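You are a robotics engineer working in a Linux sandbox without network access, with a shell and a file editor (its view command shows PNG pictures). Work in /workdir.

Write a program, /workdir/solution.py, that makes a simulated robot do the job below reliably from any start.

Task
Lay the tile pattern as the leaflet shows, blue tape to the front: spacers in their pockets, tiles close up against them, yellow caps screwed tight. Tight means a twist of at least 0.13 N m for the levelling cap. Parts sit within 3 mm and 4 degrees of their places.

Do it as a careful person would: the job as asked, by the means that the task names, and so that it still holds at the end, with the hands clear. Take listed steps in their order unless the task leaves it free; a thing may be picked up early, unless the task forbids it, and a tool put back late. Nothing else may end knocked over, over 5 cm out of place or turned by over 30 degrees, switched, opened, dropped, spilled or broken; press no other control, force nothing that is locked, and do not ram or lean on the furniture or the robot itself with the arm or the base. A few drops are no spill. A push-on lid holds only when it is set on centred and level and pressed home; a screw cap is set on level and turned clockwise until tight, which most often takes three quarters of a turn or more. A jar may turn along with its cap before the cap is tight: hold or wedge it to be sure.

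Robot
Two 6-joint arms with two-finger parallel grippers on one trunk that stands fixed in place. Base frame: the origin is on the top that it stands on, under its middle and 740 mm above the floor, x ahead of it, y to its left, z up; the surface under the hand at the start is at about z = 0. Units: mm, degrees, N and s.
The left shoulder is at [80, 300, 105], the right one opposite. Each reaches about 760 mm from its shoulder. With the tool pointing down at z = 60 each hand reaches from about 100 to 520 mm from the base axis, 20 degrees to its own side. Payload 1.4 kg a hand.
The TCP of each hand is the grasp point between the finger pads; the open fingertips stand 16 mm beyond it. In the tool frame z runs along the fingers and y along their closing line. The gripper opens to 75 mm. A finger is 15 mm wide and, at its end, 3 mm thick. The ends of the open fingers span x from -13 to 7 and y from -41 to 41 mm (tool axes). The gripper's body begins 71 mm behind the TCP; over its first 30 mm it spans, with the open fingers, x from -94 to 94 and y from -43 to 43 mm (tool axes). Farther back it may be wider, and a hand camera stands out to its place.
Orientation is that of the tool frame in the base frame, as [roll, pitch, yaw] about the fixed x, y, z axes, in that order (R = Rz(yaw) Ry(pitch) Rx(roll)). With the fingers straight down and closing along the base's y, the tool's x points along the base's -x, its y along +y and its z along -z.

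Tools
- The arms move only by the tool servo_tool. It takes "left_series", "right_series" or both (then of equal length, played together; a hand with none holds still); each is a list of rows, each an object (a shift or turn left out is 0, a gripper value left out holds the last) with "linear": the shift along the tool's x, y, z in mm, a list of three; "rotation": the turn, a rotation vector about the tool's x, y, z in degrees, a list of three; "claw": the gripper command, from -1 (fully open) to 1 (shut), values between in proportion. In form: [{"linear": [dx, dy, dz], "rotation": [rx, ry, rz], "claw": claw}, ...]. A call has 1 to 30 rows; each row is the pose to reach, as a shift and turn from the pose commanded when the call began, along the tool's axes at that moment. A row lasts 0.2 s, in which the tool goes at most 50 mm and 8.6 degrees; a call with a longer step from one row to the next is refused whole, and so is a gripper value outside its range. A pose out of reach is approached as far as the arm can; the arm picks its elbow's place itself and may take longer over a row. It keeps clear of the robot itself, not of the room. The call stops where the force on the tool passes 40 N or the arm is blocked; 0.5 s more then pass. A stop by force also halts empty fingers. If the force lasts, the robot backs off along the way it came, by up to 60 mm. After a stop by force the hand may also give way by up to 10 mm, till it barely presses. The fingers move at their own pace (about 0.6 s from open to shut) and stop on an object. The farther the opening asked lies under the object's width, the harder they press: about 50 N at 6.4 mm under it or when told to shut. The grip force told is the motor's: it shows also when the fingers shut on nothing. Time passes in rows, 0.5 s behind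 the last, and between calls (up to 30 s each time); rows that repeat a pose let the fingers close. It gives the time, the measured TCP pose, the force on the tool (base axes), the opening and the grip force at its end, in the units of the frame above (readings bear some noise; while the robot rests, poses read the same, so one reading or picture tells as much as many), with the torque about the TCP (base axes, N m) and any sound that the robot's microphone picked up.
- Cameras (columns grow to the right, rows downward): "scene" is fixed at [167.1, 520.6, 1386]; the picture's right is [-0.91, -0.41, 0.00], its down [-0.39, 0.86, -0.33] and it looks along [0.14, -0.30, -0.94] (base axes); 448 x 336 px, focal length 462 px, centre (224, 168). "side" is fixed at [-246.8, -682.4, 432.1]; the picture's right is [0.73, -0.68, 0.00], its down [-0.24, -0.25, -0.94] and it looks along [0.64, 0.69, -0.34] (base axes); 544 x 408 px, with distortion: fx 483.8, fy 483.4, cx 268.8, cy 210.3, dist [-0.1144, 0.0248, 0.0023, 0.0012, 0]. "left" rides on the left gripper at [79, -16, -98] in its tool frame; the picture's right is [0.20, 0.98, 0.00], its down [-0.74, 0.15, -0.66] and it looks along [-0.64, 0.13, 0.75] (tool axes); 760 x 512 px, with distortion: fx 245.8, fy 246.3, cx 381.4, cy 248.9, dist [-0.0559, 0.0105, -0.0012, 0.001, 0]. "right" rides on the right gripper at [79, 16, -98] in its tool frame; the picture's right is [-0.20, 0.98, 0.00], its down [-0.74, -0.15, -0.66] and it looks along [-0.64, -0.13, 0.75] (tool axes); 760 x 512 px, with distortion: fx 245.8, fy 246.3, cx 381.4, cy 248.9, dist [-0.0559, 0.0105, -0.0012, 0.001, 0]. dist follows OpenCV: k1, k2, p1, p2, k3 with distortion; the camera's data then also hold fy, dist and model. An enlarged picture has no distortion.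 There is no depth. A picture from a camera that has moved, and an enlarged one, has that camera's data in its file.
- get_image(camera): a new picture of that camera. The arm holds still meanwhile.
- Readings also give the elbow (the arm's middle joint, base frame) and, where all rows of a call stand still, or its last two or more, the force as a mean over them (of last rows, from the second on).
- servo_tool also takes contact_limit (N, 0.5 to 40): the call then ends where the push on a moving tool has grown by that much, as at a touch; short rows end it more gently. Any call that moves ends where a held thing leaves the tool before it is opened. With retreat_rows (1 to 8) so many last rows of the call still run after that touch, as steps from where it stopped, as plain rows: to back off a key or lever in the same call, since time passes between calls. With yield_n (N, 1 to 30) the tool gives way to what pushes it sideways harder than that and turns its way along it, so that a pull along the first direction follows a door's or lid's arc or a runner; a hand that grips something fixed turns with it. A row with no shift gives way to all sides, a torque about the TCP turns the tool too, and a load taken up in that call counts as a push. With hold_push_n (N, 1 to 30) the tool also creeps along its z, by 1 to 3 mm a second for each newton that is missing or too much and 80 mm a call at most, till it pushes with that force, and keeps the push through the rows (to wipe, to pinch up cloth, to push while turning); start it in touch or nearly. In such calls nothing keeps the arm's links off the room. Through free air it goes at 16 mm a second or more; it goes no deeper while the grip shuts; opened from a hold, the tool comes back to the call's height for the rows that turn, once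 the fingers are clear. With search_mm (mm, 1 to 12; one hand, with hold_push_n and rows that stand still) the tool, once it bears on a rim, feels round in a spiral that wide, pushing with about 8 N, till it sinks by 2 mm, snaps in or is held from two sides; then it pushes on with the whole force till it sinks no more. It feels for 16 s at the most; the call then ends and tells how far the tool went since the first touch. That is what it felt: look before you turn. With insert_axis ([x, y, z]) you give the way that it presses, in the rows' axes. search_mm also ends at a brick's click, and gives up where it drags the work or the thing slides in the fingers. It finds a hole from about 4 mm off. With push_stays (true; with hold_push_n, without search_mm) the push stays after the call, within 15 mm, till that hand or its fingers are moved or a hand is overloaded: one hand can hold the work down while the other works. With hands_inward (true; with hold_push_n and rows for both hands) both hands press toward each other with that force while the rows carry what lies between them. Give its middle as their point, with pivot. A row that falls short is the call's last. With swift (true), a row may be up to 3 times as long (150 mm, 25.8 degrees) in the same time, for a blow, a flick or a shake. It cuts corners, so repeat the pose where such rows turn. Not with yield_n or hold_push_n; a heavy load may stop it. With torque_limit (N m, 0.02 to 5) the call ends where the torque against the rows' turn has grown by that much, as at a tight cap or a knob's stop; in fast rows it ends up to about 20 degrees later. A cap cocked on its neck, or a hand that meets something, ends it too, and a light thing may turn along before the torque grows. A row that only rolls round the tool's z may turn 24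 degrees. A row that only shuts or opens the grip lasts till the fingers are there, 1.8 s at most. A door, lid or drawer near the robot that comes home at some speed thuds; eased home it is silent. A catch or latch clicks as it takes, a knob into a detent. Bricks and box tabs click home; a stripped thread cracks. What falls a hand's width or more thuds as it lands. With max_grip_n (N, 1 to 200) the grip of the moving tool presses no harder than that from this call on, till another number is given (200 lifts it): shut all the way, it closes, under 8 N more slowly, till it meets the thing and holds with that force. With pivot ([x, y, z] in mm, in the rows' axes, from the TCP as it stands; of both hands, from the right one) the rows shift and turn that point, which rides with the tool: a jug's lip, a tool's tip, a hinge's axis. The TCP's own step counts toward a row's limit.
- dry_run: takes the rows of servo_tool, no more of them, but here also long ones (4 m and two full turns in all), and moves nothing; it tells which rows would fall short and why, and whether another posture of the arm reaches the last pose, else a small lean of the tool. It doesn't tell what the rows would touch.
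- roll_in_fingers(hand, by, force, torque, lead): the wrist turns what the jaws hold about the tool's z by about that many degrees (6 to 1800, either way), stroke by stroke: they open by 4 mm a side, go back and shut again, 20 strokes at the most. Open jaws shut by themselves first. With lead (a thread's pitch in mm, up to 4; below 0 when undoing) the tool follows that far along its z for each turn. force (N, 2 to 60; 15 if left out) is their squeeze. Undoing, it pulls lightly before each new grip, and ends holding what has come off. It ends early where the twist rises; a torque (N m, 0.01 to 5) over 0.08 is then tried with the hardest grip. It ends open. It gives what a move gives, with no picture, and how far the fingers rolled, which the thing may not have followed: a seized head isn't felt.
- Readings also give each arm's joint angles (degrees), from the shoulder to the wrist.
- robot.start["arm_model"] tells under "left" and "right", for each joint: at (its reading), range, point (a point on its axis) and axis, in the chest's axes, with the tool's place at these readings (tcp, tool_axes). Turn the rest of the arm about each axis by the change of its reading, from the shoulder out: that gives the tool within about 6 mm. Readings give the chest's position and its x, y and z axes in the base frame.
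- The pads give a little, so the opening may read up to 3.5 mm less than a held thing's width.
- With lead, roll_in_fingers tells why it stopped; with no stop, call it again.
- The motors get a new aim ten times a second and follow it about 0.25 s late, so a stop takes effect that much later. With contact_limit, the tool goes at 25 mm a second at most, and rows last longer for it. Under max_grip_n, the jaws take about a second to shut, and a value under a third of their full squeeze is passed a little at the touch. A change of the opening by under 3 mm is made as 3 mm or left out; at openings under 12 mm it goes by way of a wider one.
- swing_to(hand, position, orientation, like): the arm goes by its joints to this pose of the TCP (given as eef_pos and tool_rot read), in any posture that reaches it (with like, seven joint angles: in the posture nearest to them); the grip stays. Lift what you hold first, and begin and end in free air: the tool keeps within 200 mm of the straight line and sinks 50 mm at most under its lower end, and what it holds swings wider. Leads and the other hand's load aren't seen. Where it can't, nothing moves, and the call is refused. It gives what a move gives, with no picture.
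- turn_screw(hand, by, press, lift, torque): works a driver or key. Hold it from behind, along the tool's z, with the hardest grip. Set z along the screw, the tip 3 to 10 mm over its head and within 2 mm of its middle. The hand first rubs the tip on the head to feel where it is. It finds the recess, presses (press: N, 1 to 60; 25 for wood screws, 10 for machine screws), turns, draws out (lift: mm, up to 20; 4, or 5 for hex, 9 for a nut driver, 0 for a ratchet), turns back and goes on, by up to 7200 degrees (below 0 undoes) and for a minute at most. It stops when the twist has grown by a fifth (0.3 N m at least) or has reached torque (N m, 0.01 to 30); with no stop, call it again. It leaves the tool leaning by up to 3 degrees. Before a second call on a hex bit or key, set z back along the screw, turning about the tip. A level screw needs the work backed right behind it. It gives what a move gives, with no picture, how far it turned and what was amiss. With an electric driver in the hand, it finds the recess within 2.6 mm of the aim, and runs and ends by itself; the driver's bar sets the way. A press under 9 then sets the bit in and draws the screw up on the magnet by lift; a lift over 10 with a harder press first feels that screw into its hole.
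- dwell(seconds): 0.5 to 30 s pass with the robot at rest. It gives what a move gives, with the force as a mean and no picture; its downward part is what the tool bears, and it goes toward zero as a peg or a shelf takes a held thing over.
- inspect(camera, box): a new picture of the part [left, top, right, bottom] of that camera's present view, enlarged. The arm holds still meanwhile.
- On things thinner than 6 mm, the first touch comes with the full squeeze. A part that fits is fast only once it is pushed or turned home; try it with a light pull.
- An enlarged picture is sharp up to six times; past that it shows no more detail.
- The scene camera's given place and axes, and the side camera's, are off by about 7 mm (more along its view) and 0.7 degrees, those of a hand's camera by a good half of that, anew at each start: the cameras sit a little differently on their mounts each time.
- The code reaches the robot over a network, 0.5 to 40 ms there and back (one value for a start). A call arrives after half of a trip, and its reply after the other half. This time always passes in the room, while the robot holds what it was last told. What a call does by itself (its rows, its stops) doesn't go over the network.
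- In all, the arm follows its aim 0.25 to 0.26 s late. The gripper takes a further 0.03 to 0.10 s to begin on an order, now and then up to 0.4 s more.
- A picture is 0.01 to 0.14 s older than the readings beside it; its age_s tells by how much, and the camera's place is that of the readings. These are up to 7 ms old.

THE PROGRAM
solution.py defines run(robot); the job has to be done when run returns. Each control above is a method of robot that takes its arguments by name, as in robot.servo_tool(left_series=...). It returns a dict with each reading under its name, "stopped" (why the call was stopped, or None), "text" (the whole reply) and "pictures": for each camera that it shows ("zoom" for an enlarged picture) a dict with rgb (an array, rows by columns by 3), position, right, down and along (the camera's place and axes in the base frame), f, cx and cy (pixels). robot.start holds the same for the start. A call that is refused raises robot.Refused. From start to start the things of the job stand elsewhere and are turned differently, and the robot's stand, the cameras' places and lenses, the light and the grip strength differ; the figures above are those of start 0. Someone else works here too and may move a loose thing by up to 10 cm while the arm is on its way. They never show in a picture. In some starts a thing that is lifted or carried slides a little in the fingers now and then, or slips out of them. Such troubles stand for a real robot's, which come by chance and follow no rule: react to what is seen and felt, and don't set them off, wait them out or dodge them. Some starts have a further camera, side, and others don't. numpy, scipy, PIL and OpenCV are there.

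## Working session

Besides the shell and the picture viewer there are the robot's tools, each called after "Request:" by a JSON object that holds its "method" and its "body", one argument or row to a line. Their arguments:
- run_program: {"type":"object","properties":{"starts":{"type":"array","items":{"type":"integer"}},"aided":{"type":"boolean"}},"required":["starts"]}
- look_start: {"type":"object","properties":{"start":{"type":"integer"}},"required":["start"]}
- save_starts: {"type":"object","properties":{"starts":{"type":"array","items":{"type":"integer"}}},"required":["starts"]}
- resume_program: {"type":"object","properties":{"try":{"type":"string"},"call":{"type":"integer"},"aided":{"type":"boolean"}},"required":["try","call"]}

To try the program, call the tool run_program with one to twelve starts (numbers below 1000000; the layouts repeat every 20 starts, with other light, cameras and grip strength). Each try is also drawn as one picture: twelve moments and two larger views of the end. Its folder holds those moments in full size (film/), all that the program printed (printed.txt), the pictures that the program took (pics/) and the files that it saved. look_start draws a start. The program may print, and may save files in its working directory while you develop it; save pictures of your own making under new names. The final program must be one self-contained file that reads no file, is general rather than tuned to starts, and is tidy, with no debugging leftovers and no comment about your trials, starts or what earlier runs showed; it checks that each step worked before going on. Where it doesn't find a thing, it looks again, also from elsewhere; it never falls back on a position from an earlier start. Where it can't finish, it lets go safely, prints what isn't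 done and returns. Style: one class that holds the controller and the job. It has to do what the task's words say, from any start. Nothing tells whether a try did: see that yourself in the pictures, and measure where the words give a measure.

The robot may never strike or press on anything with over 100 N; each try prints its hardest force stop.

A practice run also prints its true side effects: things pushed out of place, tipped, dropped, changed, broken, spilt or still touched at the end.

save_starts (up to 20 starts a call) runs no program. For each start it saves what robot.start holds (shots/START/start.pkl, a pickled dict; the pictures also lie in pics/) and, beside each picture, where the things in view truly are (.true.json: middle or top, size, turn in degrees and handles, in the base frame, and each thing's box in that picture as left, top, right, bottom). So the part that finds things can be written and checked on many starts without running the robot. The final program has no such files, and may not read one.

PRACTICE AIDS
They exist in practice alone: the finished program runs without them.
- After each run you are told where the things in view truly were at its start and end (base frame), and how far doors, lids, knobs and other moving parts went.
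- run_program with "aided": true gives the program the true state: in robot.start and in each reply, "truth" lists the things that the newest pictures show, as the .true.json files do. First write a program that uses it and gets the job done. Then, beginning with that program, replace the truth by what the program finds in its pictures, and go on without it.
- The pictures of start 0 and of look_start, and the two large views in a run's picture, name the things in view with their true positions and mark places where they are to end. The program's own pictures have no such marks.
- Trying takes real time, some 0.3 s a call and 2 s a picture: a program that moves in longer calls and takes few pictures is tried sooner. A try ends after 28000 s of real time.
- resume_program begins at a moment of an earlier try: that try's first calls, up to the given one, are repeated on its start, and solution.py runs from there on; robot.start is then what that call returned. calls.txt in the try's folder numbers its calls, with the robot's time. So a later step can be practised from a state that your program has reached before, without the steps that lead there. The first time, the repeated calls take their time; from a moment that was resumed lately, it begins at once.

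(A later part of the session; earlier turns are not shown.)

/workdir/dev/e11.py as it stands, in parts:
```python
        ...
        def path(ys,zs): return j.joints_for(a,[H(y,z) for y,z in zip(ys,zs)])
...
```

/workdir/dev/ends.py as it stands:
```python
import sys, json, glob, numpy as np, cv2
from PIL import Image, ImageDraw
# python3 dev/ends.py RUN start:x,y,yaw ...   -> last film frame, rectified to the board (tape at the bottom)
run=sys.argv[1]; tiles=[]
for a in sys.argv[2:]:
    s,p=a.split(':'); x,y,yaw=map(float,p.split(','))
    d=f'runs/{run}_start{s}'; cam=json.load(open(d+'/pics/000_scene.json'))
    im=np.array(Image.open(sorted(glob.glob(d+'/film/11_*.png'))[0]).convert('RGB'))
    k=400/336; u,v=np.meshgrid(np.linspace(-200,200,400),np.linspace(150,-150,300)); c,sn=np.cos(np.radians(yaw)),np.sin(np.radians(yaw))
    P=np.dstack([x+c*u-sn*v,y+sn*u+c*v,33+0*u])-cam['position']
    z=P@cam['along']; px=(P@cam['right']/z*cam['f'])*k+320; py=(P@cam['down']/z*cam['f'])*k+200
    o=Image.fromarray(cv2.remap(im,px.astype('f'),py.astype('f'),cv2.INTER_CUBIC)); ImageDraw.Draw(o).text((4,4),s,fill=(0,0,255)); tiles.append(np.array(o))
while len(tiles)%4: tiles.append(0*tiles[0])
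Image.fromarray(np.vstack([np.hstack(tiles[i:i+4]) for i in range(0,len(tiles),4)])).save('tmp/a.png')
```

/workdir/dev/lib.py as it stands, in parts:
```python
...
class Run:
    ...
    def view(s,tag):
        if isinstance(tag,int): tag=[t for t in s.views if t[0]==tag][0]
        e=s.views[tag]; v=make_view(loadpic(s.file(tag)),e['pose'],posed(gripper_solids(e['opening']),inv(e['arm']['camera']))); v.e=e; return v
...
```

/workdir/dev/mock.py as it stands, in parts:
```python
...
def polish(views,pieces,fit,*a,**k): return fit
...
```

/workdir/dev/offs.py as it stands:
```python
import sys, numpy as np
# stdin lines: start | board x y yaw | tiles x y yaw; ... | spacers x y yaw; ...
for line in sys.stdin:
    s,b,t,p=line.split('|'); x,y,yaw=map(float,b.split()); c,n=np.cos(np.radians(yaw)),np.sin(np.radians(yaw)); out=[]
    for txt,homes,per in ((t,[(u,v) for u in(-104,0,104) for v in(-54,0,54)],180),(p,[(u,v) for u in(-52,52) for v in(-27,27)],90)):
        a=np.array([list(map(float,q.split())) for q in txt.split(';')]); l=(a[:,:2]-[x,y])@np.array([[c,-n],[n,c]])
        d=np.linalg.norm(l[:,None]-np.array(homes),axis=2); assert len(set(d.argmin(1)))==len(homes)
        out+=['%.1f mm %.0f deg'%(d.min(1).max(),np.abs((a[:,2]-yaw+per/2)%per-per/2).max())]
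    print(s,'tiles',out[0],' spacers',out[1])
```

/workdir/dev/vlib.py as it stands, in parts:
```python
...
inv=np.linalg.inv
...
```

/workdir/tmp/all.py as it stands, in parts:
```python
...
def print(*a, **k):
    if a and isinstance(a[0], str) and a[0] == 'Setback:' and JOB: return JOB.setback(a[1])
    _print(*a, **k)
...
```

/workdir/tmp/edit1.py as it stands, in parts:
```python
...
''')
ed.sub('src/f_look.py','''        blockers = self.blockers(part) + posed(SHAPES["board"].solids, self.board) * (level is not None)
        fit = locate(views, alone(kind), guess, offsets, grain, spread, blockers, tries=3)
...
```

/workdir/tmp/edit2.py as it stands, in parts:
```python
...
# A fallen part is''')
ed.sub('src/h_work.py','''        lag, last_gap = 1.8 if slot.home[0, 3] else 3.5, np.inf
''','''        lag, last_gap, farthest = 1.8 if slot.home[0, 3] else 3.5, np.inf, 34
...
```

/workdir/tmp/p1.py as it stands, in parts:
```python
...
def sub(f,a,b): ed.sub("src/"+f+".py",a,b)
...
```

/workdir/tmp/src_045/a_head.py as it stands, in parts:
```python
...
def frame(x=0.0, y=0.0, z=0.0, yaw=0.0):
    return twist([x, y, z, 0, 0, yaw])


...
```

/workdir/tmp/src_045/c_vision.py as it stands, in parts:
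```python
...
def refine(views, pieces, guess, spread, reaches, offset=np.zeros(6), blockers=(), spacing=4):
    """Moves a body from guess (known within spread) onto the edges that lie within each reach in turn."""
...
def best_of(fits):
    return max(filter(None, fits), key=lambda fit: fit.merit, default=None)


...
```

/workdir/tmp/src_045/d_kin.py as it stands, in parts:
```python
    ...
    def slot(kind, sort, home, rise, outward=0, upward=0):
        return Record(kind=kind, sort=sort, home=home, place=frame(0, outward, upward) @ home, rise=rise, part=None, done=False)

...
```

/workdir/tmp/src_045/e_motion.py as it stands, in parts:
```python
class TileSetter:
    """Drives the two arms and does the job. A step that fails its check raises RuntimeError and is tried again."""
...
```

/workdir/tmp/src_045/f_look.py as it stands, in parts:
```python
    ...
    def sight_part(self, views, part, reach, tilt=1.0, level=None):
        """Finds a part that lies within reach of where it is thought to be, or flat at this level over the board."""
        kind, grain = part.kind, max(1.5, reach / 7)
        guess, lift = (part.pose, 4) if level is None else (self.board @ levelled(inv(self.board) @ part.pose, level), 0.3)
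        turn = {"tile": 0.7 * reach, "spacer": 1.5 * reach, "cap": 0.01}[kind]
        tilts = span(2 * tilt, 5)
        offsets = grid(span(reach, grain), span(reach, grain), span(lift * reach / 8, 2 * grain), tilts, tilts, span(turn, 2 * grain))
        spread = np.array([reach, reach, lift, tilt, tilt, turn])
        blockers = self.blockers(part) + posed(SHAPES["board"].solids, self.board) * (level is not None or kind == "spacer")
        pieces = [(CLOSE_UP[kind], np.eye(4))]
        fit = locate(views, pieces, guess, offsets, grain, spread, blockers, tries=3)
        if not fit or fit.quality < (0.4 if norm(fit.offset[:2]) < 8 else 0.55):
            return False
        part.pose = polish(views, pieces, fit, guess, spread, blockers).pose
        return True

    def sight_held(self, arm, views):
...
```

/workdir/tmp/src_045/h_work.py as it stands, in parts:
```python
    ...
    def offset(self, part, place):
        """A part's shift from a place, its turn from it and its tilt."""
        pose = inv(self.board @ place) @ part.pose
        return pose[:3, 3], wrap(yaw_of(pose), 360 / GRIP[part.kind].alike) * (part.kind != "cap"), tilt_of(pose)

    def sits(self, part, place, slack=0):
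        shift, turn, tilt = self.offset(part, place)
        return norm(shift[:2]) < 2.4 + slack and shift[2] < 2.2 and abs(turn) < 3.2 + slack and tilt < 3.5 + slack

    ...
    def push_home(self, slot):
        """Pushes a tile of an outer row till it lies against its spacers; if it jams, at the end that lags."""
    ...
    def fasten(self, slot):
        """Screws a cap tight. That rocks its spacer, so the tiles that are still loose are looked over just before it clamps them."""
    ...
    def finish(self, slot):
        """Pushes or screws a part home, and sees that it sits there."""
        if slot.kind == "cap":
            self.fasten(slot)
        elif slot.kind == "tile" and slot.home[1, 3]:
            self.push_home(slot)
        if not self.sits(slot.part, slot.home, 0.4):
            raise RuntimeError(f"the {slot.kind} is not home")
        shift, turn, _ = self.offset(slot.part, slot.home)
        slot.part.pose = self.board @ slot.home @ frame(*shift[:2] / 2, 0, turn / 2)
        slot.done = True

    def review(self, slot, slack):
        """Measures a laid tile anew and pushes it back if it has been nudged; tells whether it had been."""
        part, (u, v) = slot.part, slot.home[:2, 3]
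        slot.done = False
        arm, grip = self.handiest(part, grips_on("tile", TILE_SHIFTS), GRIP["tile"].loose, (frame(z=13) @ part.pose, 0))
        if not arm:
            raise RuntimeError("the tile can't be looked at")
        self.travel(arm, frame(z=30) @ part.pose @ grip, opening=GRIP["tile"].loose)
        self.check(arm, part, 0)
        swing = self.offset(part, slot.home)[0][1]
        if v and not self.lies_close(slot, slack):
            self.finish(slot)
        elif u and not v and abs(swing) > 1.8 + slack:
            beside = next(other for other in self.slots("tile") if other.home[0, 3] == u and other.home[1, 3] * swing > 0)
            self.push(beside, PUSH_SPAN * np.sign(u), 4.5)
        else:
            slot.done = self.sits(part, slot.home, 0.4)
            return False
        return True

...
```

```bash
cd /workdir && export OMP_NUM_THREADS=1 OPENBLAS_NUM_THREADS=1 && python3 - <<'P'
import sys; sys.path.insert(0,'dev'); import ed
ed.sub('src/f_look.py','''        part.pose = polish(views, pieces, fit, guess, spread, blockers).pose
        return True
''','''        fits = [fit]
        if kind == "tile" and part.slot and abs(fit.offset[0]) > 2:
            # The edge across a joint is easily taken for a laid tile's own, so its last place is tried as well.
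            fits.append(refine(views, pieces, guess, spread, (1.5, 1, 0.5), blockers=blockers))
        part.pose = best_of(polish(views, pieces, fit, guess, spread, blockers) for fit in fits if fit).pose
        return True
''')
ed.sub('src/h_work.py','''        """Pushes or screws a part home, and sees that it sits there."""
        if slot.kind == "cap":
            self.fasten(slot)
        elif slot.kind == "tile" and slot.home[1, 3]:
            self.push_home(slot)
        if not self.sits''','''        """Pushes or screws a part home."""
        if slot.kind == "cap":
            self.fasten(slot)
        elif slot.kind == "tile" and slot.home[1, 3]:
            self.push_home(slot)
        self.accept(slot)

    def accept(self, slot):
        """Sees that a part sits at its home, and notes it as done."""
        if not self.sits''')
ed.sub('src/h_work.py','''            slot.done = self.sits(part, slot.home, 0.4)
            return False''','''            self.accept(slot)
            return False''')
P
cat > tmp/lock2.py <<'P'
import sys; sys.path.insert(0,'/workdir/dev')
from lib import *
exec(''.join(open(f).read() for f in sorted(glob.glob('src/[a-y]_*.py'))))
r=Run('runs/046_start815')
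for e in r.fits:
    if e['by']=='sight_board' and e['fit']: board=e['fit']['pose']
    if e['by']=='sight_part' and e['tags'][0][0] in (518,612,707,806,813,819):
        o=[]
        for dx in (0,-4.8,4.8):
            j=TileSetter.__new__(TileSetter); j.board=board; j.blockers=lambda *a:[b.astype(float) for b in e['blockers']]
            p=Record(kind='tile',slot=1,pose=e['guess']@frame(x=dx)); ok=j.sight_part([r.view(e['tags'][0])],p,6,0.15,0); o.append('%s %.1f %.1f'%(ok,*(inv(board)@p.pose)[:2,3]))
        print(e['tags'][0][0],o)
P
timeout 200 python3 tmp/lock2.py
timeout 300 python3 dev/mock.py 035_start602 61 'for step in j.steps[:4]: j.do_step(step)
j.review_tiles(j.slots("tile")); j.do_step(j.steps[4]); j.withdraw(); print(all(s.done for st in j.steps for s in st))' 2>&1 | tail -4
```

```text
518 ['True -105.8 -0.2', 'True -108.2 -0.2', 'True -104.2 -0.2']
612 ['True -103.4 54.3', 'True -104.5 54.3', 'True -102.0 54.3']
707 ['True 104.1 0.1', 'True 104.1 0.1', 'True 104.1 0.1']
806 ['True 104.6 54.8', 'True 104.6 54.7', 'True 104.6 54.8']
813 ['True 104.5 55.4', 'True 99.0 55.4', 'True 104.5 55.4']
819 ['True 104.6 54.5', 'True 104.6 54.5', 'True 104.6 54.5']
True
end t 926 calls 723 cpu 33
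```

```bash
cd /workdir && cat src/[a-z]_*.py > solution.py && python3 -m py_compile solution.py && cp solution.py tmp/solution_047.py && rm -rf tmp/src_047 && cp -r src tmp/src_047 && diff tmp/solution_045.py solution.py; grep -n "harness\|pickle\|open(\|truth" solution.py; awk 'length>140{print FNR": "length}' solution.py
```

```text
1190c1190,1194
<         part.pose = polish(views, pieces, fit, guess, spread, blockers).pose
---
>         fits = [fit]
>         if kind == "tile" and part.slot and abs(fit.offset[0]) > 2:
>             # The edge across a joint is easily taken for a laid tile's own, so its last place is tried as well.
>             fits.append(refine(views, pieces, guess, spread, (1.5, 1, 0.5), blockers=blockers))
>         part.pose = best_of(polish(views, pieces, fit, guess, spread, blockers) for fit in fits if fit).pose
1615c1619
<         """Pushes or screws a part home, and sees that it sits there."""
---
>         """Pushes or screws a part home."""
1619a1624,1627
>         self.accept(slot)
> 
>     def accept(self, slot):
>         """Sees that a part sits at its home, and notes it as done."""
1642c1650
<             slot.done = self.sits(part, slot.home, 0.4)
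---
>             self.accept(slot)
```

Request:
{"method": "run_program", "body": {
  "starts": [835,820,821,823,824,825,826,827,828,817,862,856]
}}

```text
start 835: the program ran to its end; ended at 1637 s after 863 calls; force stops 0; side effects: none; picture: runs/047_start835/film.png
truly, at the start (base frame, mm): backer board middle [370.0, 90.0, 23.0], turned -90.0 degrees; glazed tile middle [370.0, 475.0, 23.0], turned -90.0 degrees; glazed tile middle [265.0, 345.0, 23.0], turned -90.0 degrees; glazed tile middle [370.0, -165.0, 23.0], turned -90.0 degrees; glazed tile middle [475.0, 345.0, 23.0], turned -90.0 degrees; glazed tile middle [475.0, -165.0, 23.0], turned -90.0 degrees; glazed tile middle [265.0, 475.0, 23.0], turned -90.0 degrees; glazed tile middle [265.0, -165.0, 23.0], turned -90.0 degrees; glazed tile middle [370.0, 345.0, 23.0], turned -90.0 degrees; glazed tile middle [475.0, 475.0, 23.0], turned -90.0 degrees; levelling spacer middle [266.0, -251.0, 32.0], turned -44.0 degrees; levelling spacer middle [330.0, -260.0, 32.0], turned -90.0 degrees; levelling spacer middle [410.0, -260.0, 32.0], turned -90.0 degrees; levelling spacer middle [490.0, -260.0, 32.0], turned -90.0 degrees; levelling cap middle [250.0, -322.0, 24.0], turned -90.0 degrees; levelling cap middle [330.0, -322.0, 24.0], turned -90.0 degrees
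truly, at the end (base frame, mm): backer board middle [370.0, 90.0, 23.0], turned -90.0 degrees; glazed tile middle [425.0, 89.0, 29.0], turned 90.0 degrees; glazed tile middle [425.0, 194.0, 29.0], turned 90.0 degrees; glazed tile middle [316.0, -14.0, 29.0], turned 90.0 degrees; glazed tile middle [370.0, 194.0, 29.0], turned 90.0 degrees; glazed tile middle [424.0, -15.0, 29.0], turned -90.0 degrees; glazed tile middle [371.0, -14.0, 29.0], turned 91.0 degrees; glazed tile middle [315.0, 90.0, 29.0], turned -90.0 degrees; glazed tile middle [316.0, 194.0, 29.0], turned 90.0 degrees; glazed tile middle [370.0, 90.0, 29.0], turned 91.0 degrees; levelling spacer middle [343.0, 38.0, 41.0], turned -2.0 degrees; levelling spacer middle [397.0, 38.0, 41.0], turned 179.0 degrees; levelling spacer middle [343.0, 142.0, 41.0], turned 180.0 degrees; levelling cap middle [397.0, 38.0, 46.0], turned -5.0 degrees; levelling cap middle [343.0, 38.0, 46.0], turned -171.0 degrees; levelling cap middle [397.0, 142.0, 46.0], turned -122.0 degrees
Setback: the spacer is not where it was
All parts are home and the caps are tight.

start 820: the program ran to its end; ended at 1558 s after 868 calls; force stops 0; side effects: none; picture: runs/047_start820/film.png
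truly, at the start (base frame, mm): backer board middle [370.0, 40.0, 23.0], turned -90.0 degrees; glazed tile middle [370.0, 425.0, 23.0], turned -90.0 degrees; glazed tile middle [265.0, 295.0, 23.0], turned -90.0 degrees; glazed tile middle [370.0, -215.0, 23.0], turned -90.0 degrees; glazed tile middle [475.0, 295.0, 23.0], turned -90.0 degrees; glazed tile middle [475.0, -215.0, 23.0], turned -90.0 degrees; glazed tile middle [265.0, 425.0, 23.0], turned -90.0 degrees; glazed tile middle [265.0, -215.0, 23.0], turned -90.0 degrees; glazed tile middle [370.0, 295.0, 23.0], turned -90.0 degrees; glazed tile middle [475.0, 425.0, 23.0], turned -90.0 degrees; levelling spacer middle [250.0, -310.0, 32.0], turned -90.0 degrees; levelling spacer middle [330.0, -310.0, 32.0], turned -90.0 degrees; levelling spacer middle [410.0, -310.0, 32.0], turned -90.0 degrees; levelling spacer middle [490.0, -310.0, 32.0], turned -90.0 degrees; levelling cap middle [250.0, -372.0, 24.0], turned -90.0 degrees; levelling cap middle [328.0, -390.0, 24.0], turned -78.0 degrees
truly, at the end (base frame, mm): backer board middle [370.0, 40.0, 23.0], turned -90.0 degrees; glazed tile middle [370.0, -64.0, 29.0], turned 90.0 degrees; glazed tile middle [425.0, 144.0, 29.0], turned 90.0 degrees; glazed tile middle [315.0, -64.0, 29.0], turned 90.0 degrees; glazed tile middle [370.0, 144.0, 29.0], turned 91.0 degrees; glazed tile middle [424.0, -65.0, 29.0], turned 90.0 degrees; glazed tile middle [317.0, 144.0, 29.0], turned 90.0 degrees; glazed tile middle [316.0, 40.0, 29.0], turned 90.0 degrees; glazed tile middle [424.0, 39.0, 29.0], turned 90.0 degrees; glazed tile middle [370.0, 39.0, 29.0], turned 90.0 degrees; levelling spacer middle [397.0, -13.0, 41.0], turned 89.0 degrees; levelling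 spacer middle [343.0, -12.0, 41.0], turned 180.0 degrees; levelling spacer middle [343.0, 92.0, 41.0], turned 178.0 degrees; levelling spacer middle [397.0, 92.0, 41.0], turned -92.0 degrees; levelling cap middle [397.0, -13.0, 46.0], turned -169.0 degrees; levelling cap middle [397.0, 92.0, 46.0], turned -159.0 degrees
All parts are home and the caps are tight.

start 821: the program ran to its end; ended at 1457 s after 815 calls; force stops 0; side effects: none; picture: runs/047_start821/film.png
truly, at the start (base frame, mm): backer board middle [344.0, -53.0, 23.0], turned 85.0 degrees; glazed tile middle [370.0, 325.0, 23.0], turned -90.0 degrees; glazed tile middle [265.0, 195.0, 23.0], turned -90.0 degrees; glazed tile middle [370.0, -315.0, 23.0], turned -90.0 degrees; glazed tile middle [475.0, 195.0, 23.0], turned -90.0 degrees; glazed tile middle [475.0, -315.0, 23.0], turned -90.0 degrees; glazed tile middle [265.0, 325.0, 23.0], turned -90.0 degrees; glazed tile middle [265.0, -315.0, 23.0], turned -90.0 degrees; glazed tile middle [370.0, 195.0, 23.0], turned -90.0 degrees; glazed tile middle [475.0, 325.0, 23.0], turned -90.0 degrees; levelling spacer middle [236.0, -401.0, 32.0], turned -32.0 degrees; levelling spacer middle [330.0, -410.0, 32.0], turned -90.0 degrees; levelling spacer middle [392.0, -397.0, 32.0], turned -136.0 degrees; levelling spacer middle [490.0, -410.0, 32.0], turned -90.0 degrees; levelling cap middle [250.0, -472.0, 24.0], turned -90.0 degrees; levelling cap middle [330.0, -472.0, 24.0], turned -90.0 degrees
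truly, at the end (base frame, mm): backer board middle [344.0, -53.0, 23.0], turned 85.0 degrees; glazed tile middle [290.0, -49.0, 29.0], turned -95.0 degrees; glazed tile middle [398.0, -58.0, 29.0], turned -94.0 degrees; glazed tile middle [299.0, 55.0, 29.0], turned -95.0 degrees; glazed tile middle [281.0, -153.0, 29.0], turned -94.0 degrees; glazed tile middle [344.0, -54.0, 29.0], turned -94.0 degrees; glazed tile middle [390.0, -162.0, 29.0], turned -95.0 degrees; glazed tile middle [334.0, -157.0, 29.0], turned -95.0 degrees; glazed tile middle [352.0, 51.0, 29.0], turned -94.0 degrees; glazed tile middle [407.0, 46.0, 29.0], turned -94.0 degrees; levelling spacer middle [321.0, 1.0, 41.0], turned 84.0 degrees; levelling spacer middle [375.0, -3.0, 41.0], turned -7.0 degrees; levelling spacer middle [367.0, -107.0, 41.0], turned -96.0 degrees; levelling spacer middle [313.0, -103.0, 41.0], turned -5.0 degrees; levelling cap middle [321.0, 1.0, 46.0], turned 2.0 degrees; levelling cap middle [375.0, -3.0, 46.0], turned 167.0 degrees
All parts are home and the caps are tight.

start 823: the program ran to its end; ended at 1695 s after 901 calls; force stops 0; side effects: none; picture: runs/047_start823/film.png
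truly, at the start (base frame, mm): backer board middle [357.0, 119.0, 23.0], turned -89.0 degrees; glazed tile middle [352.0, 504.0, 23.0], turned -89.0 degrees; glazed tile middle [249.0, 373.0, 23.0], turned -89.0 degrees; glazed tile middle [359.0, -136.0, 23.0], turned -89.0 degrees; glazed tile middle [459.0, 375.0, 23.0], turned -89.0 degrees; glazed tile middle [464.0, -135.0, 23.0], turned -89.0 degrees; glazed tile middle [247.0, 503.0, 23.0], turned -89.0 degrees; glazed tile middle [254.0, -137.0, 23.0], turned -89.0 degrees; glazed tile middle [354.0, 374.0, 23.0], turned -89.0 degrees; glazed tile middle [457.0, 505.0, 23.0], turned -89.0 degrees; levelling spacer middle [240.0, -232.0, 32.0], turned -89.0 degrees; levelling spacer middle [330.0, -243.0, 32.0], turned 172.0 degrees; levelling spacer middle [400.0, -230.0, 32.0], turned -89.0 degrees; levelling spacer middle [493.0, -235.0, 32.0], turned -23.0 degrees; levelling cap middle [229.0, -306.0, 24.0], turned 138.0 degrees; levelling cap middle [321.0, -293.0, 24.0], turned -89.0 degrees
truly, at the end (base frame, mm): backer board middle [357.0, 119.0, 23.0], turned -89.0 degrees; glazed tile middle [358.0, 15.0, 29.0], turned 91.0 degrees; glazed tile middle [410.0, 223.0, 29.0], turned 90.0 degrees; glazed tile middle [304.0, 14.0, 29.0], turned -89.0 degrees; glazed tile middle [356.0, 224.0, 29.0], turned 91.0 degrees; glazed tile middle [412.0, 15.0, 29.0], turned -90.0 degrees; glazed tile middle [411.0, 120.0, 29.0], turned 91.0 degrees; glazed tile middle [302.0, 119.0, 29.0], turned -89.0 degrees; glazed tile middle [303.0, 223.0, 29.0], turned 90.0 degrees; glazed tile middle [356.0, 120.0, 29.0], turned 91.0 degrees; levelling spacer middle [384.0, 67.0, 41.0], turned -1.0 degrees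; levelling spacer middle [383.0, 172.0, 41.0], turned 89.0 degrees; levelling spacer middle [330.0, 67.0, 41.0], turned 0.0 degrees; levelling spacer middle [329.0, 171.0, 41.0], turned -91.0 degrees; levelling cap middle [384.0, 67.0, 46.0], turned -124.0 degrees; levelling cap middle [329.0, 171.0, 46.0], turned 15.0 degrees
Setback: stopped in row 7 (left hand): the held thing left the tool; the commanded pose is now the measured one
Setback: the cap is not where it was
All parts are home and the caps are tight.

start 824: the program ran to its end; ended at 1544 s after 821 calls; force stops 0; side effects: none; picture: runs/047_start824/film.png
truly, at the start (base frame, mm): backer board middle [320.0, 90.0, 23.0], turned -90.0 degrees; glazed tile middle [320.0, 475.0, 23.0], turned -90.0 degrees; glazed tile middle [215.0, 345.0, 23.0], turned -90.0 degrees; glazed tile middle [320.0, -165.0, 23.0], turned -90.0 degrees; glazed tile middle [425.0, 345.0, 23.0], turned -90.0 degrees; glazed tile middle [425.0, -165.0, 23.0], turned -90.0 degrees; glazed tile middle [215.0, 475.0, 23.0], turned -90.0 degrees; glazed tile middle [215.0, -165.0, 23.0], turned -90.0 degrees; glazed tile middle [320.0, 345.0, 23.0], turned -90.0 degrees; glazed tile middle [425.0, 475.0, 23.0], turned -90.0 degrees; levelling spacer middle [216.0, -261.0, 32.0], turned 22.0 degrees; levelling spacer middle [280.0, -260.0, 32.0], turned -90.0 degrees; levelling spacer middle [360.0, -260.0, 32.0], turned -90.0 degrees; levelling spacer middle [456.0, -260.0, 32.0], turned 170.0 degrees; levelling cap middle [200.0, -322.0, 24.0], turned -90.0 degrees; levelling cap middle [280.0, -322.0, 24.0], turned -90.0 degrees
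truly, at the end (base frame, mm): backer board middle [320.0, 90.0, 23.0], turned -90.0 degrees; glazed tile middle [320.0, -14.0, 29.0], turned 90.0 degrees; glazed tile middle [375.0, 193.0, 29.0], turned 89.0 degrees; glazed tile middle [266.0, -14.0, 29.0], turned -90.0 degrees; glazed tile middle [321.0, 194.0, 29.0], turned 90.0 degrees; glazed tile middle [374.0, -15.0, 29.0], turned 90.0 degrees; glazed tile middle [374.0, 89.0, 29.0], turned 90.0 degrees; glazed tile middle [266.0, 90.0, 29.0], turned -90.0 degrees; glazed tile middle [267.0, 194.0, 29.0], turned 90.0 degrees; glazed tile middle [320.0, 90.0, 29.0], turned 91.0 degrees; levelling spacer middle [347.0, 38.0, 41.0], turned -92.0 degrees; levelling spacer middle [347.0, 142.0, 41.0], turned -92.0 degrees; levelling spacer middle [293.0, 38.0, 41.0], turned 178.0 degrees; levelling spacer middle [293.0, 142.0, 41.0], turned 178.0 degrees; levelling cap middle [347.0, 38.0, 46.0], turned -172.0 degrees; levelling cap middle [347.0, 142.0, 46.0], turned -176.0 degrees
All parts are home and the caps are tight.

start 825: the program ran to its end; ended at 1577 s after 841 calls; force stops 0; side effects: none; picture: runs/047_start825/film.png
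truly, at the start (base frame, mm): backer board middle [370.0, 40.0, 23.0], turned -90.0 degrees; glazed tile middle [370.0, 425.0, 23.0], turned -90.0 degrees; glazed tile middle [265.0, 295.0, 23.0], turned -90.0 degrees; glazed tile middle [370.0, -215.0, 23.0], turned -90.0 degrees; glazed tile middle [475.0, 295.0, 23.0], turned -90.0 degrees; glazed tile middle [475.0, -215.0, 23.0], turned -90.0 degrees; glazed tile middle [265.0, 425.0, 23.0], turned -90.0 degrees; glazed tile middle [265.0, -215.0, 23.0], turned -90.0 degrees; glazed tile middle [370.0, 295.0, 23.0], turned -90.0 degrees; glazed tile middle [475.0, 425.0, 23.0], turned -90.0 degrees; levelling spacer middle [250.0, -310.0, 32.0], turned -90.0 degrees; levelling spacer middle [330.0, -310.0, 32.0], turned -90.0 degrees; levelling spacer middle [410.0, -310.0, 32.0], turned -90.0 degrees; levelling spacer middle [490.0, -310.0, 32.0], turned -90.0 degrees; levelling cap middle [235.0, -391.0, 24.0], turned -148.0 degrees; levelling cap middle [330.0, -372.0, 24.0], turned -90.0 degrees
truly, at the end (base frame, mm): backer board middle [370.0, 40.0, 23.0], turned -90.0 degrees; glazed tile middle [425.0, 39.0, 29.0], turned 91.0 degrees; glazed tile middle [424.0, 144.0, 29.0], turned 91.0 degrees; glazed tile middle [316.0, -64.0, 29.0], turned 91.0 degrees; glazed tile middle [370.0, 144.0, 29.0], turned 91.0 degrees; glazed tile middle [423.0, -65.0, 29.0], turned 90.0 degrees; glazed tile middle [370.0, -64.0, 29.0], turned 91.0 degrees; glazed tile middle [315.0, 40.0, 29.0], turned 90.0 degrees; glazed tile middle [316.0, 144.0, 29.0], turned 90.0 degrees; glazed tile middle [370.0, 39.0, 29.0], turned 90.0 degrees; levelling spacer middle [397.0, -12.0, 41.0], turned 179.0 degrees;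 levelling spacer middle [343.0, -12.0, 41.0], turned 179.0 degrees; levelling spacer middle [397.0, 92.0, 41.0], turned -90.0 degrees; levelling spacer middle [343.0, 92.0, 41.0], turned 180.0 degrees; levelling cap middle [397.0, -12.0, 46.0], turned 143.0 degrees; levelling cap middle [343.0, -12.0, 46.0], turned 180.0 degrees
Setback: the cap is not where it was
All parts are home and the caps are tight.

start 826: the program ran to its end; ended at 1693 s after 902 calls; force stops 0; side effects: none; picture: runs/047_start826/film.png
truly, at the start (base frame, mm): backer board middle [370.0, 40.0, 23.0], turned -90.0 degrees; glazed tile middle [370.0, 425.0, 23.0], turned -90.0 degrees; glazed tile middle [265.0, 295.0, 23.0], turned -90.0 degrees; glazed tile middle [370.0, -215.0, 23.0], turned -90.0 degrees; glazed tile middle [475.0, 295.0, 23.0], turned -90.0 degrees; glazed tile middle [475.0, -215.0, 23.0], turned -90.0 degrees; glazed tile middle [265.0, 425.0, 23.0], turned -90.0 degrees; glazed tile middle [265.0, -215.0, 23.0], turned -90.0 degrees; glazed tile middle [370.0, 295.0, 23.0], turned -90.0 degrees; glazed tile middle [475.0, 425.0, 23.0], turned -90.0 degrees; levelling spacer middle [250.0, -310.0, 32.0], turned -90.0 degrees; levelling spacer middle [331.0, -296.0, 32.0], turned 140.0 degrees; levelling spacer middle [398.0, -297.0, 32.0], turned -126.0 degrees; levelling spacer middle [490.0, -310.0, 32.0], turned -90.0 degrees; levelling cap middle [250.0, -372.0, 24.0], turned -90.0 degrees; levelling cap middle [330.0, -372.0, 24.0], turned -90.0 degrees
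truly, at the end (base frame, mm): backer board middle [370.0, 40.0, 23.0], turned -90.0 degrees; glazed tile middle [317.0, 144.0, 29.0], turned 90.0 degrees; glazed tile middle [371.0, 144.0, 29.0], turned -90.0 degrees; glazed tile middle [316.0, -64.0, 29.0], turned 90.0 degrees; glazed tile middle [425.0, 143.0, 29.0], turned 90.0 degrees; glazed tile middle [423.0, -65.0, 29.0], turned 90.0 degrees; glazed tile middle [424.0, 40.0, 29.0], turned 90.0 degrees; glazed tile middle [316.0, 40.0, 29.0], turned -90.0 degrees; glazed tile middle [370.0, -64.0, 29.0], turned 90.0 degrees; glazed tile middle [370.0, 39.0, 29.0], turned 90.0 degrees; levelling spacer middle [343.0, -12.0, 41.0], turned 179.0 degrees; levelling spacer middle [397.0, -12.0, 41.0], turned 89.0 degrees; levelling spacer middle [398.0, 92.0, 41.0], turned 180.0 degrees; levelling spacer middle [343.0, 92.0, 41.0], turned -92.0 degrees; levelling cap middle [397.0, -12.0, 46.0], turned -60.0 degrees; levelling cap middle [343.0, -12.0, 46.0], turned -175.0 degrees
Setback: the spacer is not where it was
Setback: stopped in row 8 (left hand): the held thing left the tool; the commanded pose is now the measured one
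Setback: the tile is not where it was
Setback: stopped in row 6 (right hand): the held thing left the tool; the commanded pose is now the measured one
All parts are home and the caps are tight.

start 827: the program ran to its end; ended at 1564 s after 842 calls; force stops 0; side effects: none; picture: runs/047_start827/film.png
truly, at the start (base frame, mm): backer board middle [370.0, 40.0, 23.0], turned -90.0 degrees; glazed tile middle [370.0, 425.0, 23.0], turned -90.0 degrees; glazed tile middle [265.0, 295.0, 23.0], turned -90.0 degrees; glazed tile middle [370.0, -215.0, 23.0], turned -90.0 degrees; glazed tile middle [475.0, 295.0, 23.0], turned -90.0 degrees; glazed tile middle [475.0, -215.0, 23.0], turned -90.0 degrees; glazed tile middle [265.0, 425.0, 23.0], turned -90.0 degrees; glazed tile middle [265.0, -215.0, 23.0], turned -90.0 degrees; glazed tile middle [370.0, 295.0, 23.0], turned -90.0 degrees; glazed tile middle [475.0, 425.0, 23.0], turned -90.0 degrees; levelling spacer middle [250.0, -310.0, 32.0], turned -90.0 degrees; levelling spacer middle [330.0, -310.0, 32.0], turned -90.0 degrees; levelling spacer middle [410.0, -310.0, 32.0], turned -90.0 degrees; levelling spacer middle [509.0, -315.0, 32.0], turned 74.0 degrees; levelling cap middle [250.0, -372.0, 24.0], turned -90.0 degrees; levelling cap middle [313.0, -371.0, 24.0], turned -135.0 degrees
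truly, at the end (base frame, mm): backer board middle [370.0, 40.0, 23.0], turned -90.0 degrees; glazed tile middle [425.0, 40.0, 29.0], turned 91.0 degrees; glazed tile middle [425.0, 144.0, 29.0], turned 90.0 degrees; glazed tile middle [316.0, -64.0, 29.0], turned 91.0 degrees; glazed tile middle [371.0, 144.0, 29.0], turned 91.0 degrees; glazed tile middle [423.0, -65.0, 29.0], turned 90.0 degrees; glazed tile middle [316.0, 144.0, 29.0], turned 90.0 degrees; glazed tile middle [316.0, 40.0, 29.0], turned 90.0 degrees; glazed tile middle [370.0, -64.0, 29.0], turned -89.0 degrees; glazed tile middle [370.0, 39.0, 29.0], turned 90.0 degrees; levelling spacer middle [343.0, -12.0, 41.0], turned 179.0 degrees; levelling spacer middle [397.0, -12.0, 41.0], turned 179.0 degrees; levelling spacer middle [398.0, 92.0, 41.0], turned -90.0 degrees; levelling spacer middle [343.0, 92.0, 41.0], turned 88.0 degrees; levelling cap middle [397.0, -12.0, 46.0], turned -175.0 degrees; levelling cap middle [343.0, -12.0, 46.0], turned 144.0 degrees
Setback: stopped in row 5 (left hand): the held thing left the tool; the commanded pose is now the measured one
All parts are home and the caps are tight.

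start 828: the program ran to its end; ended at 1492 s after 812 calls; force stops 0; side effects: none; picture: runs/047_start828/film.png
truly, at the start (base frame, mm): backer board middle [320.0, 90.0, 23.0], turned -90.0 degrees; glazed tile middle [320.0, 475.0, 23.0], turned -90.0 degrees; glazed tile middle [215.0, 345.0, 23.0], turned -90.0 degrees; glazed tile middle [320.0, -165.0, 23.0], turned -90.0 degrees; glazed tile middle [425.0, 345.0, 23.0], turned -90.0 degrees; glazed tile middle [425.0, -165.0, 23.0], turned -90.0 degrees; glazed tile middle [215.0, 475.0, 23.0], turned -90.0 degrees; glazed tile middle [215.0, -165.0, 23.0], turned -90.0 degrees; glazed tile middle [320.0, 345.0, 23.0], turned -90.0 degrees; glazed tile middle [425.0, 475.0, 23.0], turned -90.0 degrees; levelling spacer middle [200.0, -260.0, 32.0], turned -90.0 degrees; levelling spacer middle [280.0, -260.0, 32.0], turned -90.0 degrees; levelling spacer middle [360.0, -260.0, 32.0], turned -90.0 degrees; levelling spacer middle [440.0, -260.0, 32.0], turned -90.0 degrees; levelling cap middle [200.0, -322.0, 24.0], turned -90.0 degrees; levelling cap middle [261.0, -313.0, 24.0], turned 31.0 degrees
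truly, at the end (base frame, mm): backer board middle [320.0, 90.0, 23.0], turned -90.0 degrees; glazed tile middle [375.0, 90.0, 29.0], turned 90.0 degrees; glazed tile middle [375.0, 193.0, 29.0], turned 90.0 degrees; glazed tile middle [266.0, -14.0, 29.0], turned 90.0 degrees; glazed tile middle [321.0, 194.0, 29.0], turned 90.0 degrees; glazed tile middle [374.0, -15.0, 29.0], turned 90.0 degrees; glazed tile middle [320.0, -14.0, 29.0], turned 91.0 degrees; glazed tile middle [266.0, 90.0, 29.0], turned -90.0 degrees; glazed tile middle [266.0, 194.0, 29.0], turned 90.0 degrees; glazed tile middle [320.0, 89.0, 29.0], turned 90.0 degrees; levelling spacer middle [347.0, 38.0, 41.0], turned -1.0 degrees; levelling spacer middle [348.0, 142.0, 41.0], turned 180.0 degrees; levelling spacer middle [293.0, 38.0, 41.0], turned -180.0 degrees; levelling spacer middle [293.0, 142.0, 41.0], turned 0.0 degrees; levelling cap middle [347.0, 38.0, 46.0], turned 30.0 degrees; levelling cap middle [293.0, 38.0, 46.0], turned -54.0 degrees
All parts are home and the caps are tight.

start 817: the program ran to its end; ended at 1529 s after 837 calls; force stops 0; side effects: none; picture: runs/047_start817/film.png
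truly, at the start (base frame, mm): backer board middle [320.0, -60.0, 23.0], turned -90.0 degrees; glazed tile middle [320.0, 325.0, 23.0], turned -90.0 degrees; glazed tile middle [215.0, 195.0, 23.0], turned -90.0 degrees; glazed tile middle [320.0, -315.0, 23.0], turned -90.0 degrees; glazed tile middle [425.0, 195.0, 23.0], turned -90.0 degrees; glazed tile middle [425.0, -315.0, 23.0], turned -90.0 degrees; glazed tile middle [215.0, 325.0, 23.0], turned -90.0 degrees; glazed tile middle [215.0, -315.0, 23.0], turned -90.0 degrees; glazed tile middle [320.0, 195.0, 23.0], turned -90.0 degrees; glazed tile middle [425.0, 325.0, 23.0], turned -90.0 degrees; levelling spacer middle [200.0, -410.0, 32.0], turned -90.0 degrees; levelling spacer middle [280.0, -410.0, 32.0], turned -90.0 degrees; levelling spacer middle [360.0, -410.0, 32.0], turned -90.0 degrees; levelling spacer middle [440.0, -410.0, 32.0], turned -90.0 degrees; levelling cap middle [193.0, -479.0, 24.0], turned -72.0 degrees; levelling cap middle [280.0, -472.0, 24.0], turned -90.0 degrees
truly, at the end (base frame, mm): backer board middle [320.0, -60.0, 23.0], turned -90.0 degrees; glazed tile middle [375.0, -61.0, 29.0], turned 90.0 degrees; glazed tile middle [375.0, 44.0, 29.0], turned -90.0 degrees; glazed tile middle [266.0, -164.0, 29.0], turned 90.0 degrees; glazed tile middle [321.0, 44.0, 29.0], turned 90.0 degrees; glazed tile middle [373.0, -165.0, 29.0], turned 90.0 degrees; glazed tile middle [267.0, 44.0, 29.0], turned 90.0 degrees; glazed tile middle [266.0, -60.0, 29.0], turned 90.0 degrees; glazed tile middle [320.0, -165.0, 29.0], turned 90.0 degrees; glazed tile middle [320.0, -60.0, 29.0], turned 90.0 degrees; levelling spacer middle [347.0, -112.0, 41.0], turned 179.0 degrees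; levelling spacer middle [293.0, -112.0, 41.0], turned 179.0 degrees; levelling spacer middle [293.0, -8.0, 41.0], turned 179.0 degrees; levelling spacer middle [347.0, -8.0, 41.0], turned 178.0 degrees; levelling cap middle [347.0, -112.0, 46.0], turned -154.0 degrees; levelling cap middle [293.0, -112.0, 46.0], turned -179.0 degrees
All parts are home and the caps are tight.

start 862: the program ran to its end; ended at 1660 s after 890 calls; force stops 0; side effects: none; picture: runs/047_start862/film.png
truly, at the start (base frame, mm): backer board middle [370.0, 40.0, 23.0], turned -90.0 degrees; glazed tile middle [370.0, 425.0, 23.0], turned -90.0 degrees; glazed tile middle [265.0, 295.0, 23.0], turned -90.0 degrees; glazed tile middle [370.0, -215.0, 23.0], turned -90.0 degrees; glazed tile middle [475.0, 295.0, 23.0], turned -90.0 degrees; glazed tile middle [475.0, -215.0, 23.0], turned -90.0 degrees; glazed tile middle [265.0, 425.0, 23.0], turned -90.0 degrees; glazed tile middle [265.0, -215.0, 23.0], turned -90.0 degrees; glazed tile middle [370.0, 295.0, 23.0], turned -90.0 degrees; glazed tile middle [475.0, 425.0, 23.0], turned -90.0 degrees; levelling spacer middle [250.0, -310.0, 32.0], turned -90.0 degrees; levelling spacer middle [330.0, -310.0, 32.0], turned -90.0 degrees; levelling spacer middle [393.0, -293.0, 32.0], turned -109.0 degrees; levelling spacer middle [490.0, -310.0, 32.0], turned -90.0 degrees; levelling cap middle [250.0, -372.0, 24.0], turned -90.0 degrees; levelling cap middle [330.0, -372.0, 24.0], turned -90.0 degrees
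truly, at the end (base frame, mm): backer board middle [370.0, 40.0, 23.0], turned -90.0 degrees; glazed tile middle [370.0, -64.0, 29.0], turned 91.0 degrees; glazed tile middle [425.0, 144.0, 29.0], turned 90.0 degrees; glazed tile middle [315.0, -64.0, 29.0], turned 90.0 degrees; glazed tile middle [371.0, 144.0, 29.0], turned 90.0 degrees; glazed tile middle [424.0, -65.0, 29.0], turned 90.0 degrees; glazed tile middle [316.0, 145.0, 29.0], turned 90.0 degrees; glazed tile middle [316.0, 40.0, 29.0], turned 90.0 degrees; glazed tile middle [424.0, 40.0, 29.0], turned 90.0 degrees; glazed tile middle [370.0, 39.0, 29.0], turned 90.0 degrees; levelling spacer middle [343.0, -12.0, 41.0], turned 178.0 degrees; levelling spacer middle [397.0, -12.0, 41.0], turned -1.0 degrees; levelling spacer middle [398.0, 92.0, 41.0], turned 180.0 degrees; levelling spacer middle [343.0, 92.0, 41.0], turned -91.0 degrees; levelling cap middle [397.0, -12.0, 46.0], turned 39.0 degrees; levelling cap middle [343.0, -12.0, 46.0], turned -174.0 degrees
All parts are home and the caps are tight.

start 856: the program ran to its end; ended at 1455 s after 782 calls; force stops 0; side effects: none; picture: runs/047_start856/film.png
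truly, at the start (base frame, mm): backer board middle [340.0, 33.0, 23.0], turned 96.0 degrees; glazed tile middle [370.0, 425.0, 23.0], turned -90.0 degrees; glazed tile middle [265.0, 295.0, 23.0], turned -90.0 degrees; glazed tile middle [370.0, -215.0, 23.0], turned -90.0 degrees; glazed tile middle [475.0, 295.0, 23.0], turned -90.0 degrees; glazed tile middle [475.0, -215.0, 23.0], turned -90.0 degrees; glazed tile middle [265.0, 425.0, 23.0], turned -90.0 degrees; glazed tile middle [265.0, -215.0, 23.0], turned -90.0 degrees; glazed tile middle [370.0, 295.0, 23.0], turned -90.0 degrees; glazed tile middle [475.0, 425.0, 23.0], turned -90.0 degrees; levelling spacer middle [250.0, -310.0, 32.0], turned -90.0 degrees; levelling spacer middle [330.0, -310.0, 32.0], turned -90.0 degrees; levelling spacer middle [410.0, -310.0, 32.0], turned -90.0 degrees; levelling spacer middle [510.0, -319.0, 32.0], turned -96.0 degrees; levelling cap middle [250.0, -372.0, 24.0], turned -90.0 degrees; levelling cap middle [330.0, -372.0, 24.0], turned -90.0 degrees
truly, at the end (base frame, mm): backer board middle [340.0, 33.0, 23.0], turned 96.0 degrees; glazed tile middle [329.0, 137.0, 29.0], turned -84.0 degrees; glazed tile middle [395.0, 38.0, 29.0], turned -84.0 degrees; glazed tile middle [340.0, 32.0, 29.0], turned -83.0 degrees; glazed tile middle [297.0, -77.0, 29.0], turned -84.0 degrees; glazed tile middle [275.0, 131.0, 29.0], turned -84.0 degrees; glazed tile middle [405.0, -65.0, 29.0], turned 97.0 degrees; glazed tile middle [351.0, -71.0, 29.0], turned -84.0 degrees; glazed tile middle [286.0, 27.0, 29.0], turned 96.0 degrees; glazed tile middle [383.0, 143.0, 29.0], turned -83.0 degrees; levelling spacer middle [307.0, 82.0, 41.0], turned 5.0 degrees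; levelling spacer middle [319.0, -22.0, 41.0], turned 5.0 degrees; levelling spacer middle [373.0, -16.0, 41.0], turned 5.0 degrees; levelling spacer middle [361.0, 88.0, 41.0], turned 4.0 degrees; levelling cap middle [307.0, 82.0, 46.0], turned 16.0 degrees; levelling cap middle [361.0, 88.0, 46.0], turned 9.0 degrees
Setback: stopped in row 6 (left hand): the held thing left the tool; the commanded pose is now the measured one
All parts are home and the caps are tight.
```

```bash
cd /workdir && export OMP_NUM_THREADS=1 OPENBLAS_NUM_THREADS=1 && python3 dev/ends.py 047 835:370,90,-90 820:370,40,-90 821:344,-53,85 823:357,119,-89 824:320,90,-90 825:370,40,-90 826:370,40,-90 827:370,40,-90 828:320,90,-90 817:320,-60,-90 862:370,40,-90 856:340,33,96 && python3 dev/offs.py <<'E'
835|370 90 -90|425 89 90;425 194 90;316 -14 90;370 194 90;424 -15 -90;371 -14 91;315 90 -90;316 194 90;370 90 91|343 38 -2;397 38 179;343 142 180;397 142 0
820|370 40 -90|370 -64 90;425 144 90;315 -64 90;370 144 91;424 -65 90;317 144 90;316 40 90;424 39 90;370 39 90|397 -13 89;343 -12 180;343 92 178;397 92 -92
821|344 -53 85|290 -49 -95;398 -58 -94;299 55 -95;281 -153 -94;344 -54 -94;390 -162 -95;334 -157 -95;352 51 -94;407 46 -94|321 1 84;375 -3 -7;367 -107 -96;313 -103 -5
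823|357 119 -89|358 15 91;410 223 90;304 14 -89;356 224 91;412 15 -90;411 120 91;302 119 -89;303 223 90;356 120 91|384 67 -1;383 172 89;330 67 0;329 171 -91
824|320 90 -90|320 -14 90;375 193 89;266 -14 -90;321 194 90;374 -15 90;374 89 90;266 90 -90;267 194 90;320 90 91|347 38 -92;347 142 -92;293 38 178;293 142 178
825|370 40 -90|425 39 91;424 144 91;316 -64 91;370 144 91;423 -65 90;370 -64 91;315 40 90;316 144 90;370 39 90|397 -12 179;343 -12 179;397 92 -90;343 92 180
826|370 40 -90|317 144 90;371 144 -90;316 -64 90;425 143 90;423 -65 90;424 40 90;316 40 -90;370 -64 90;370 39 90|343 -12 179;397 -12 89;398 92 180;343 92 -92
827|370 40 -90|425 40 91;425 144 90;316 -64 91;371 144 91;423 -65 90;316 144 90;316 40 90;370 -64 -89;370 39 90|343 -12 179;397 -12 179;398 92 -90;343 92 88
828|320 90 -90|375 90 90;375 193 90;266 -14 90;321 194 90;374 -15 90;320 -14 91;266 90 -90;266 194 90;320 89 90|347 38 -1;348 142 180;293 38 -180;293 142 0
817|320 -60 -90|375 -61 90;375 44 -90;266 -164 90;321 44 90;373 -165 90;267 44 90;266 -60 90;320 -165 90;320 -60 90|347 -112 179;293 -112 179;293 -8 179;347 -8 178
862|370 40 -90|370 -64 91;425 144 90;315 -64 90;371 144 90;424 -65 90;316 145 90;316 40 90;424 40 90;370 39 90|343 -12 178;397 -12 -1;398 92 180;343 92 -91
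856|340 33 96|329 137 -84;395 38 -84;340 32 -83;297 -77 -84;275 131 -84;405 -65 97;351 -71 -84;286 27 96;383 143 -83|307 82 5;319 -22 5;373 -16 5;361 88 4
E
cmp solution.py tmp/solution_047.py && cmp solution.py runs/047_start856/solution.py && echo same; grep -n "^class \|^def run\|print(" solution.py
```

```text
835 tiles 1.4 mm 1 deg  spacers 0.0 mm 2 deg
820 tiles 1.0 mm 1 deg  spacers 1.0 mm 2 deg
821 tiles 1.4 mm 1 deg  spacers 0.7 mm 2 deg
823 tiles 2.0 mm 1 deg  spacers 1.0 mm 2 deg
824 tiles 1.4 mm 1 deg  spacers 0.0 mm 2 deg
825 tiles 1.4 mm 1 deg  spacers 0.0 mm 1 deg
826 tiles 1.4 mm 0 deg  spacers 1.0 mm 2 deg
827 tiles 1.4 mm 1 deg  spacers 1.0 mm 2 deg
828 tiles 1.4 mm 1 deg  spacers 1.0 mm 1 deg
817 tiles 1.4 mm 0 deg  spacers 0.0 mm 2 deg
862 tiles 1.0 mm 1 deg  spacers 1.0 mm 2 deg
856 tiles 1.4 mm 1 deg  spacers 0.7 mm 2 deg
same
809:class TileSetter:
1662:                    print("A tile may not be home:", reason)
1697:                print("Setback:", reason)
1747:            print("Gave up:", reason)
1751:            print("The hands may not be clear:", reason)
1753:        print("Not done: " + ", ".join(left) if left else "All parts are home and the caps are tight.")
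1756:def run(robot):
```

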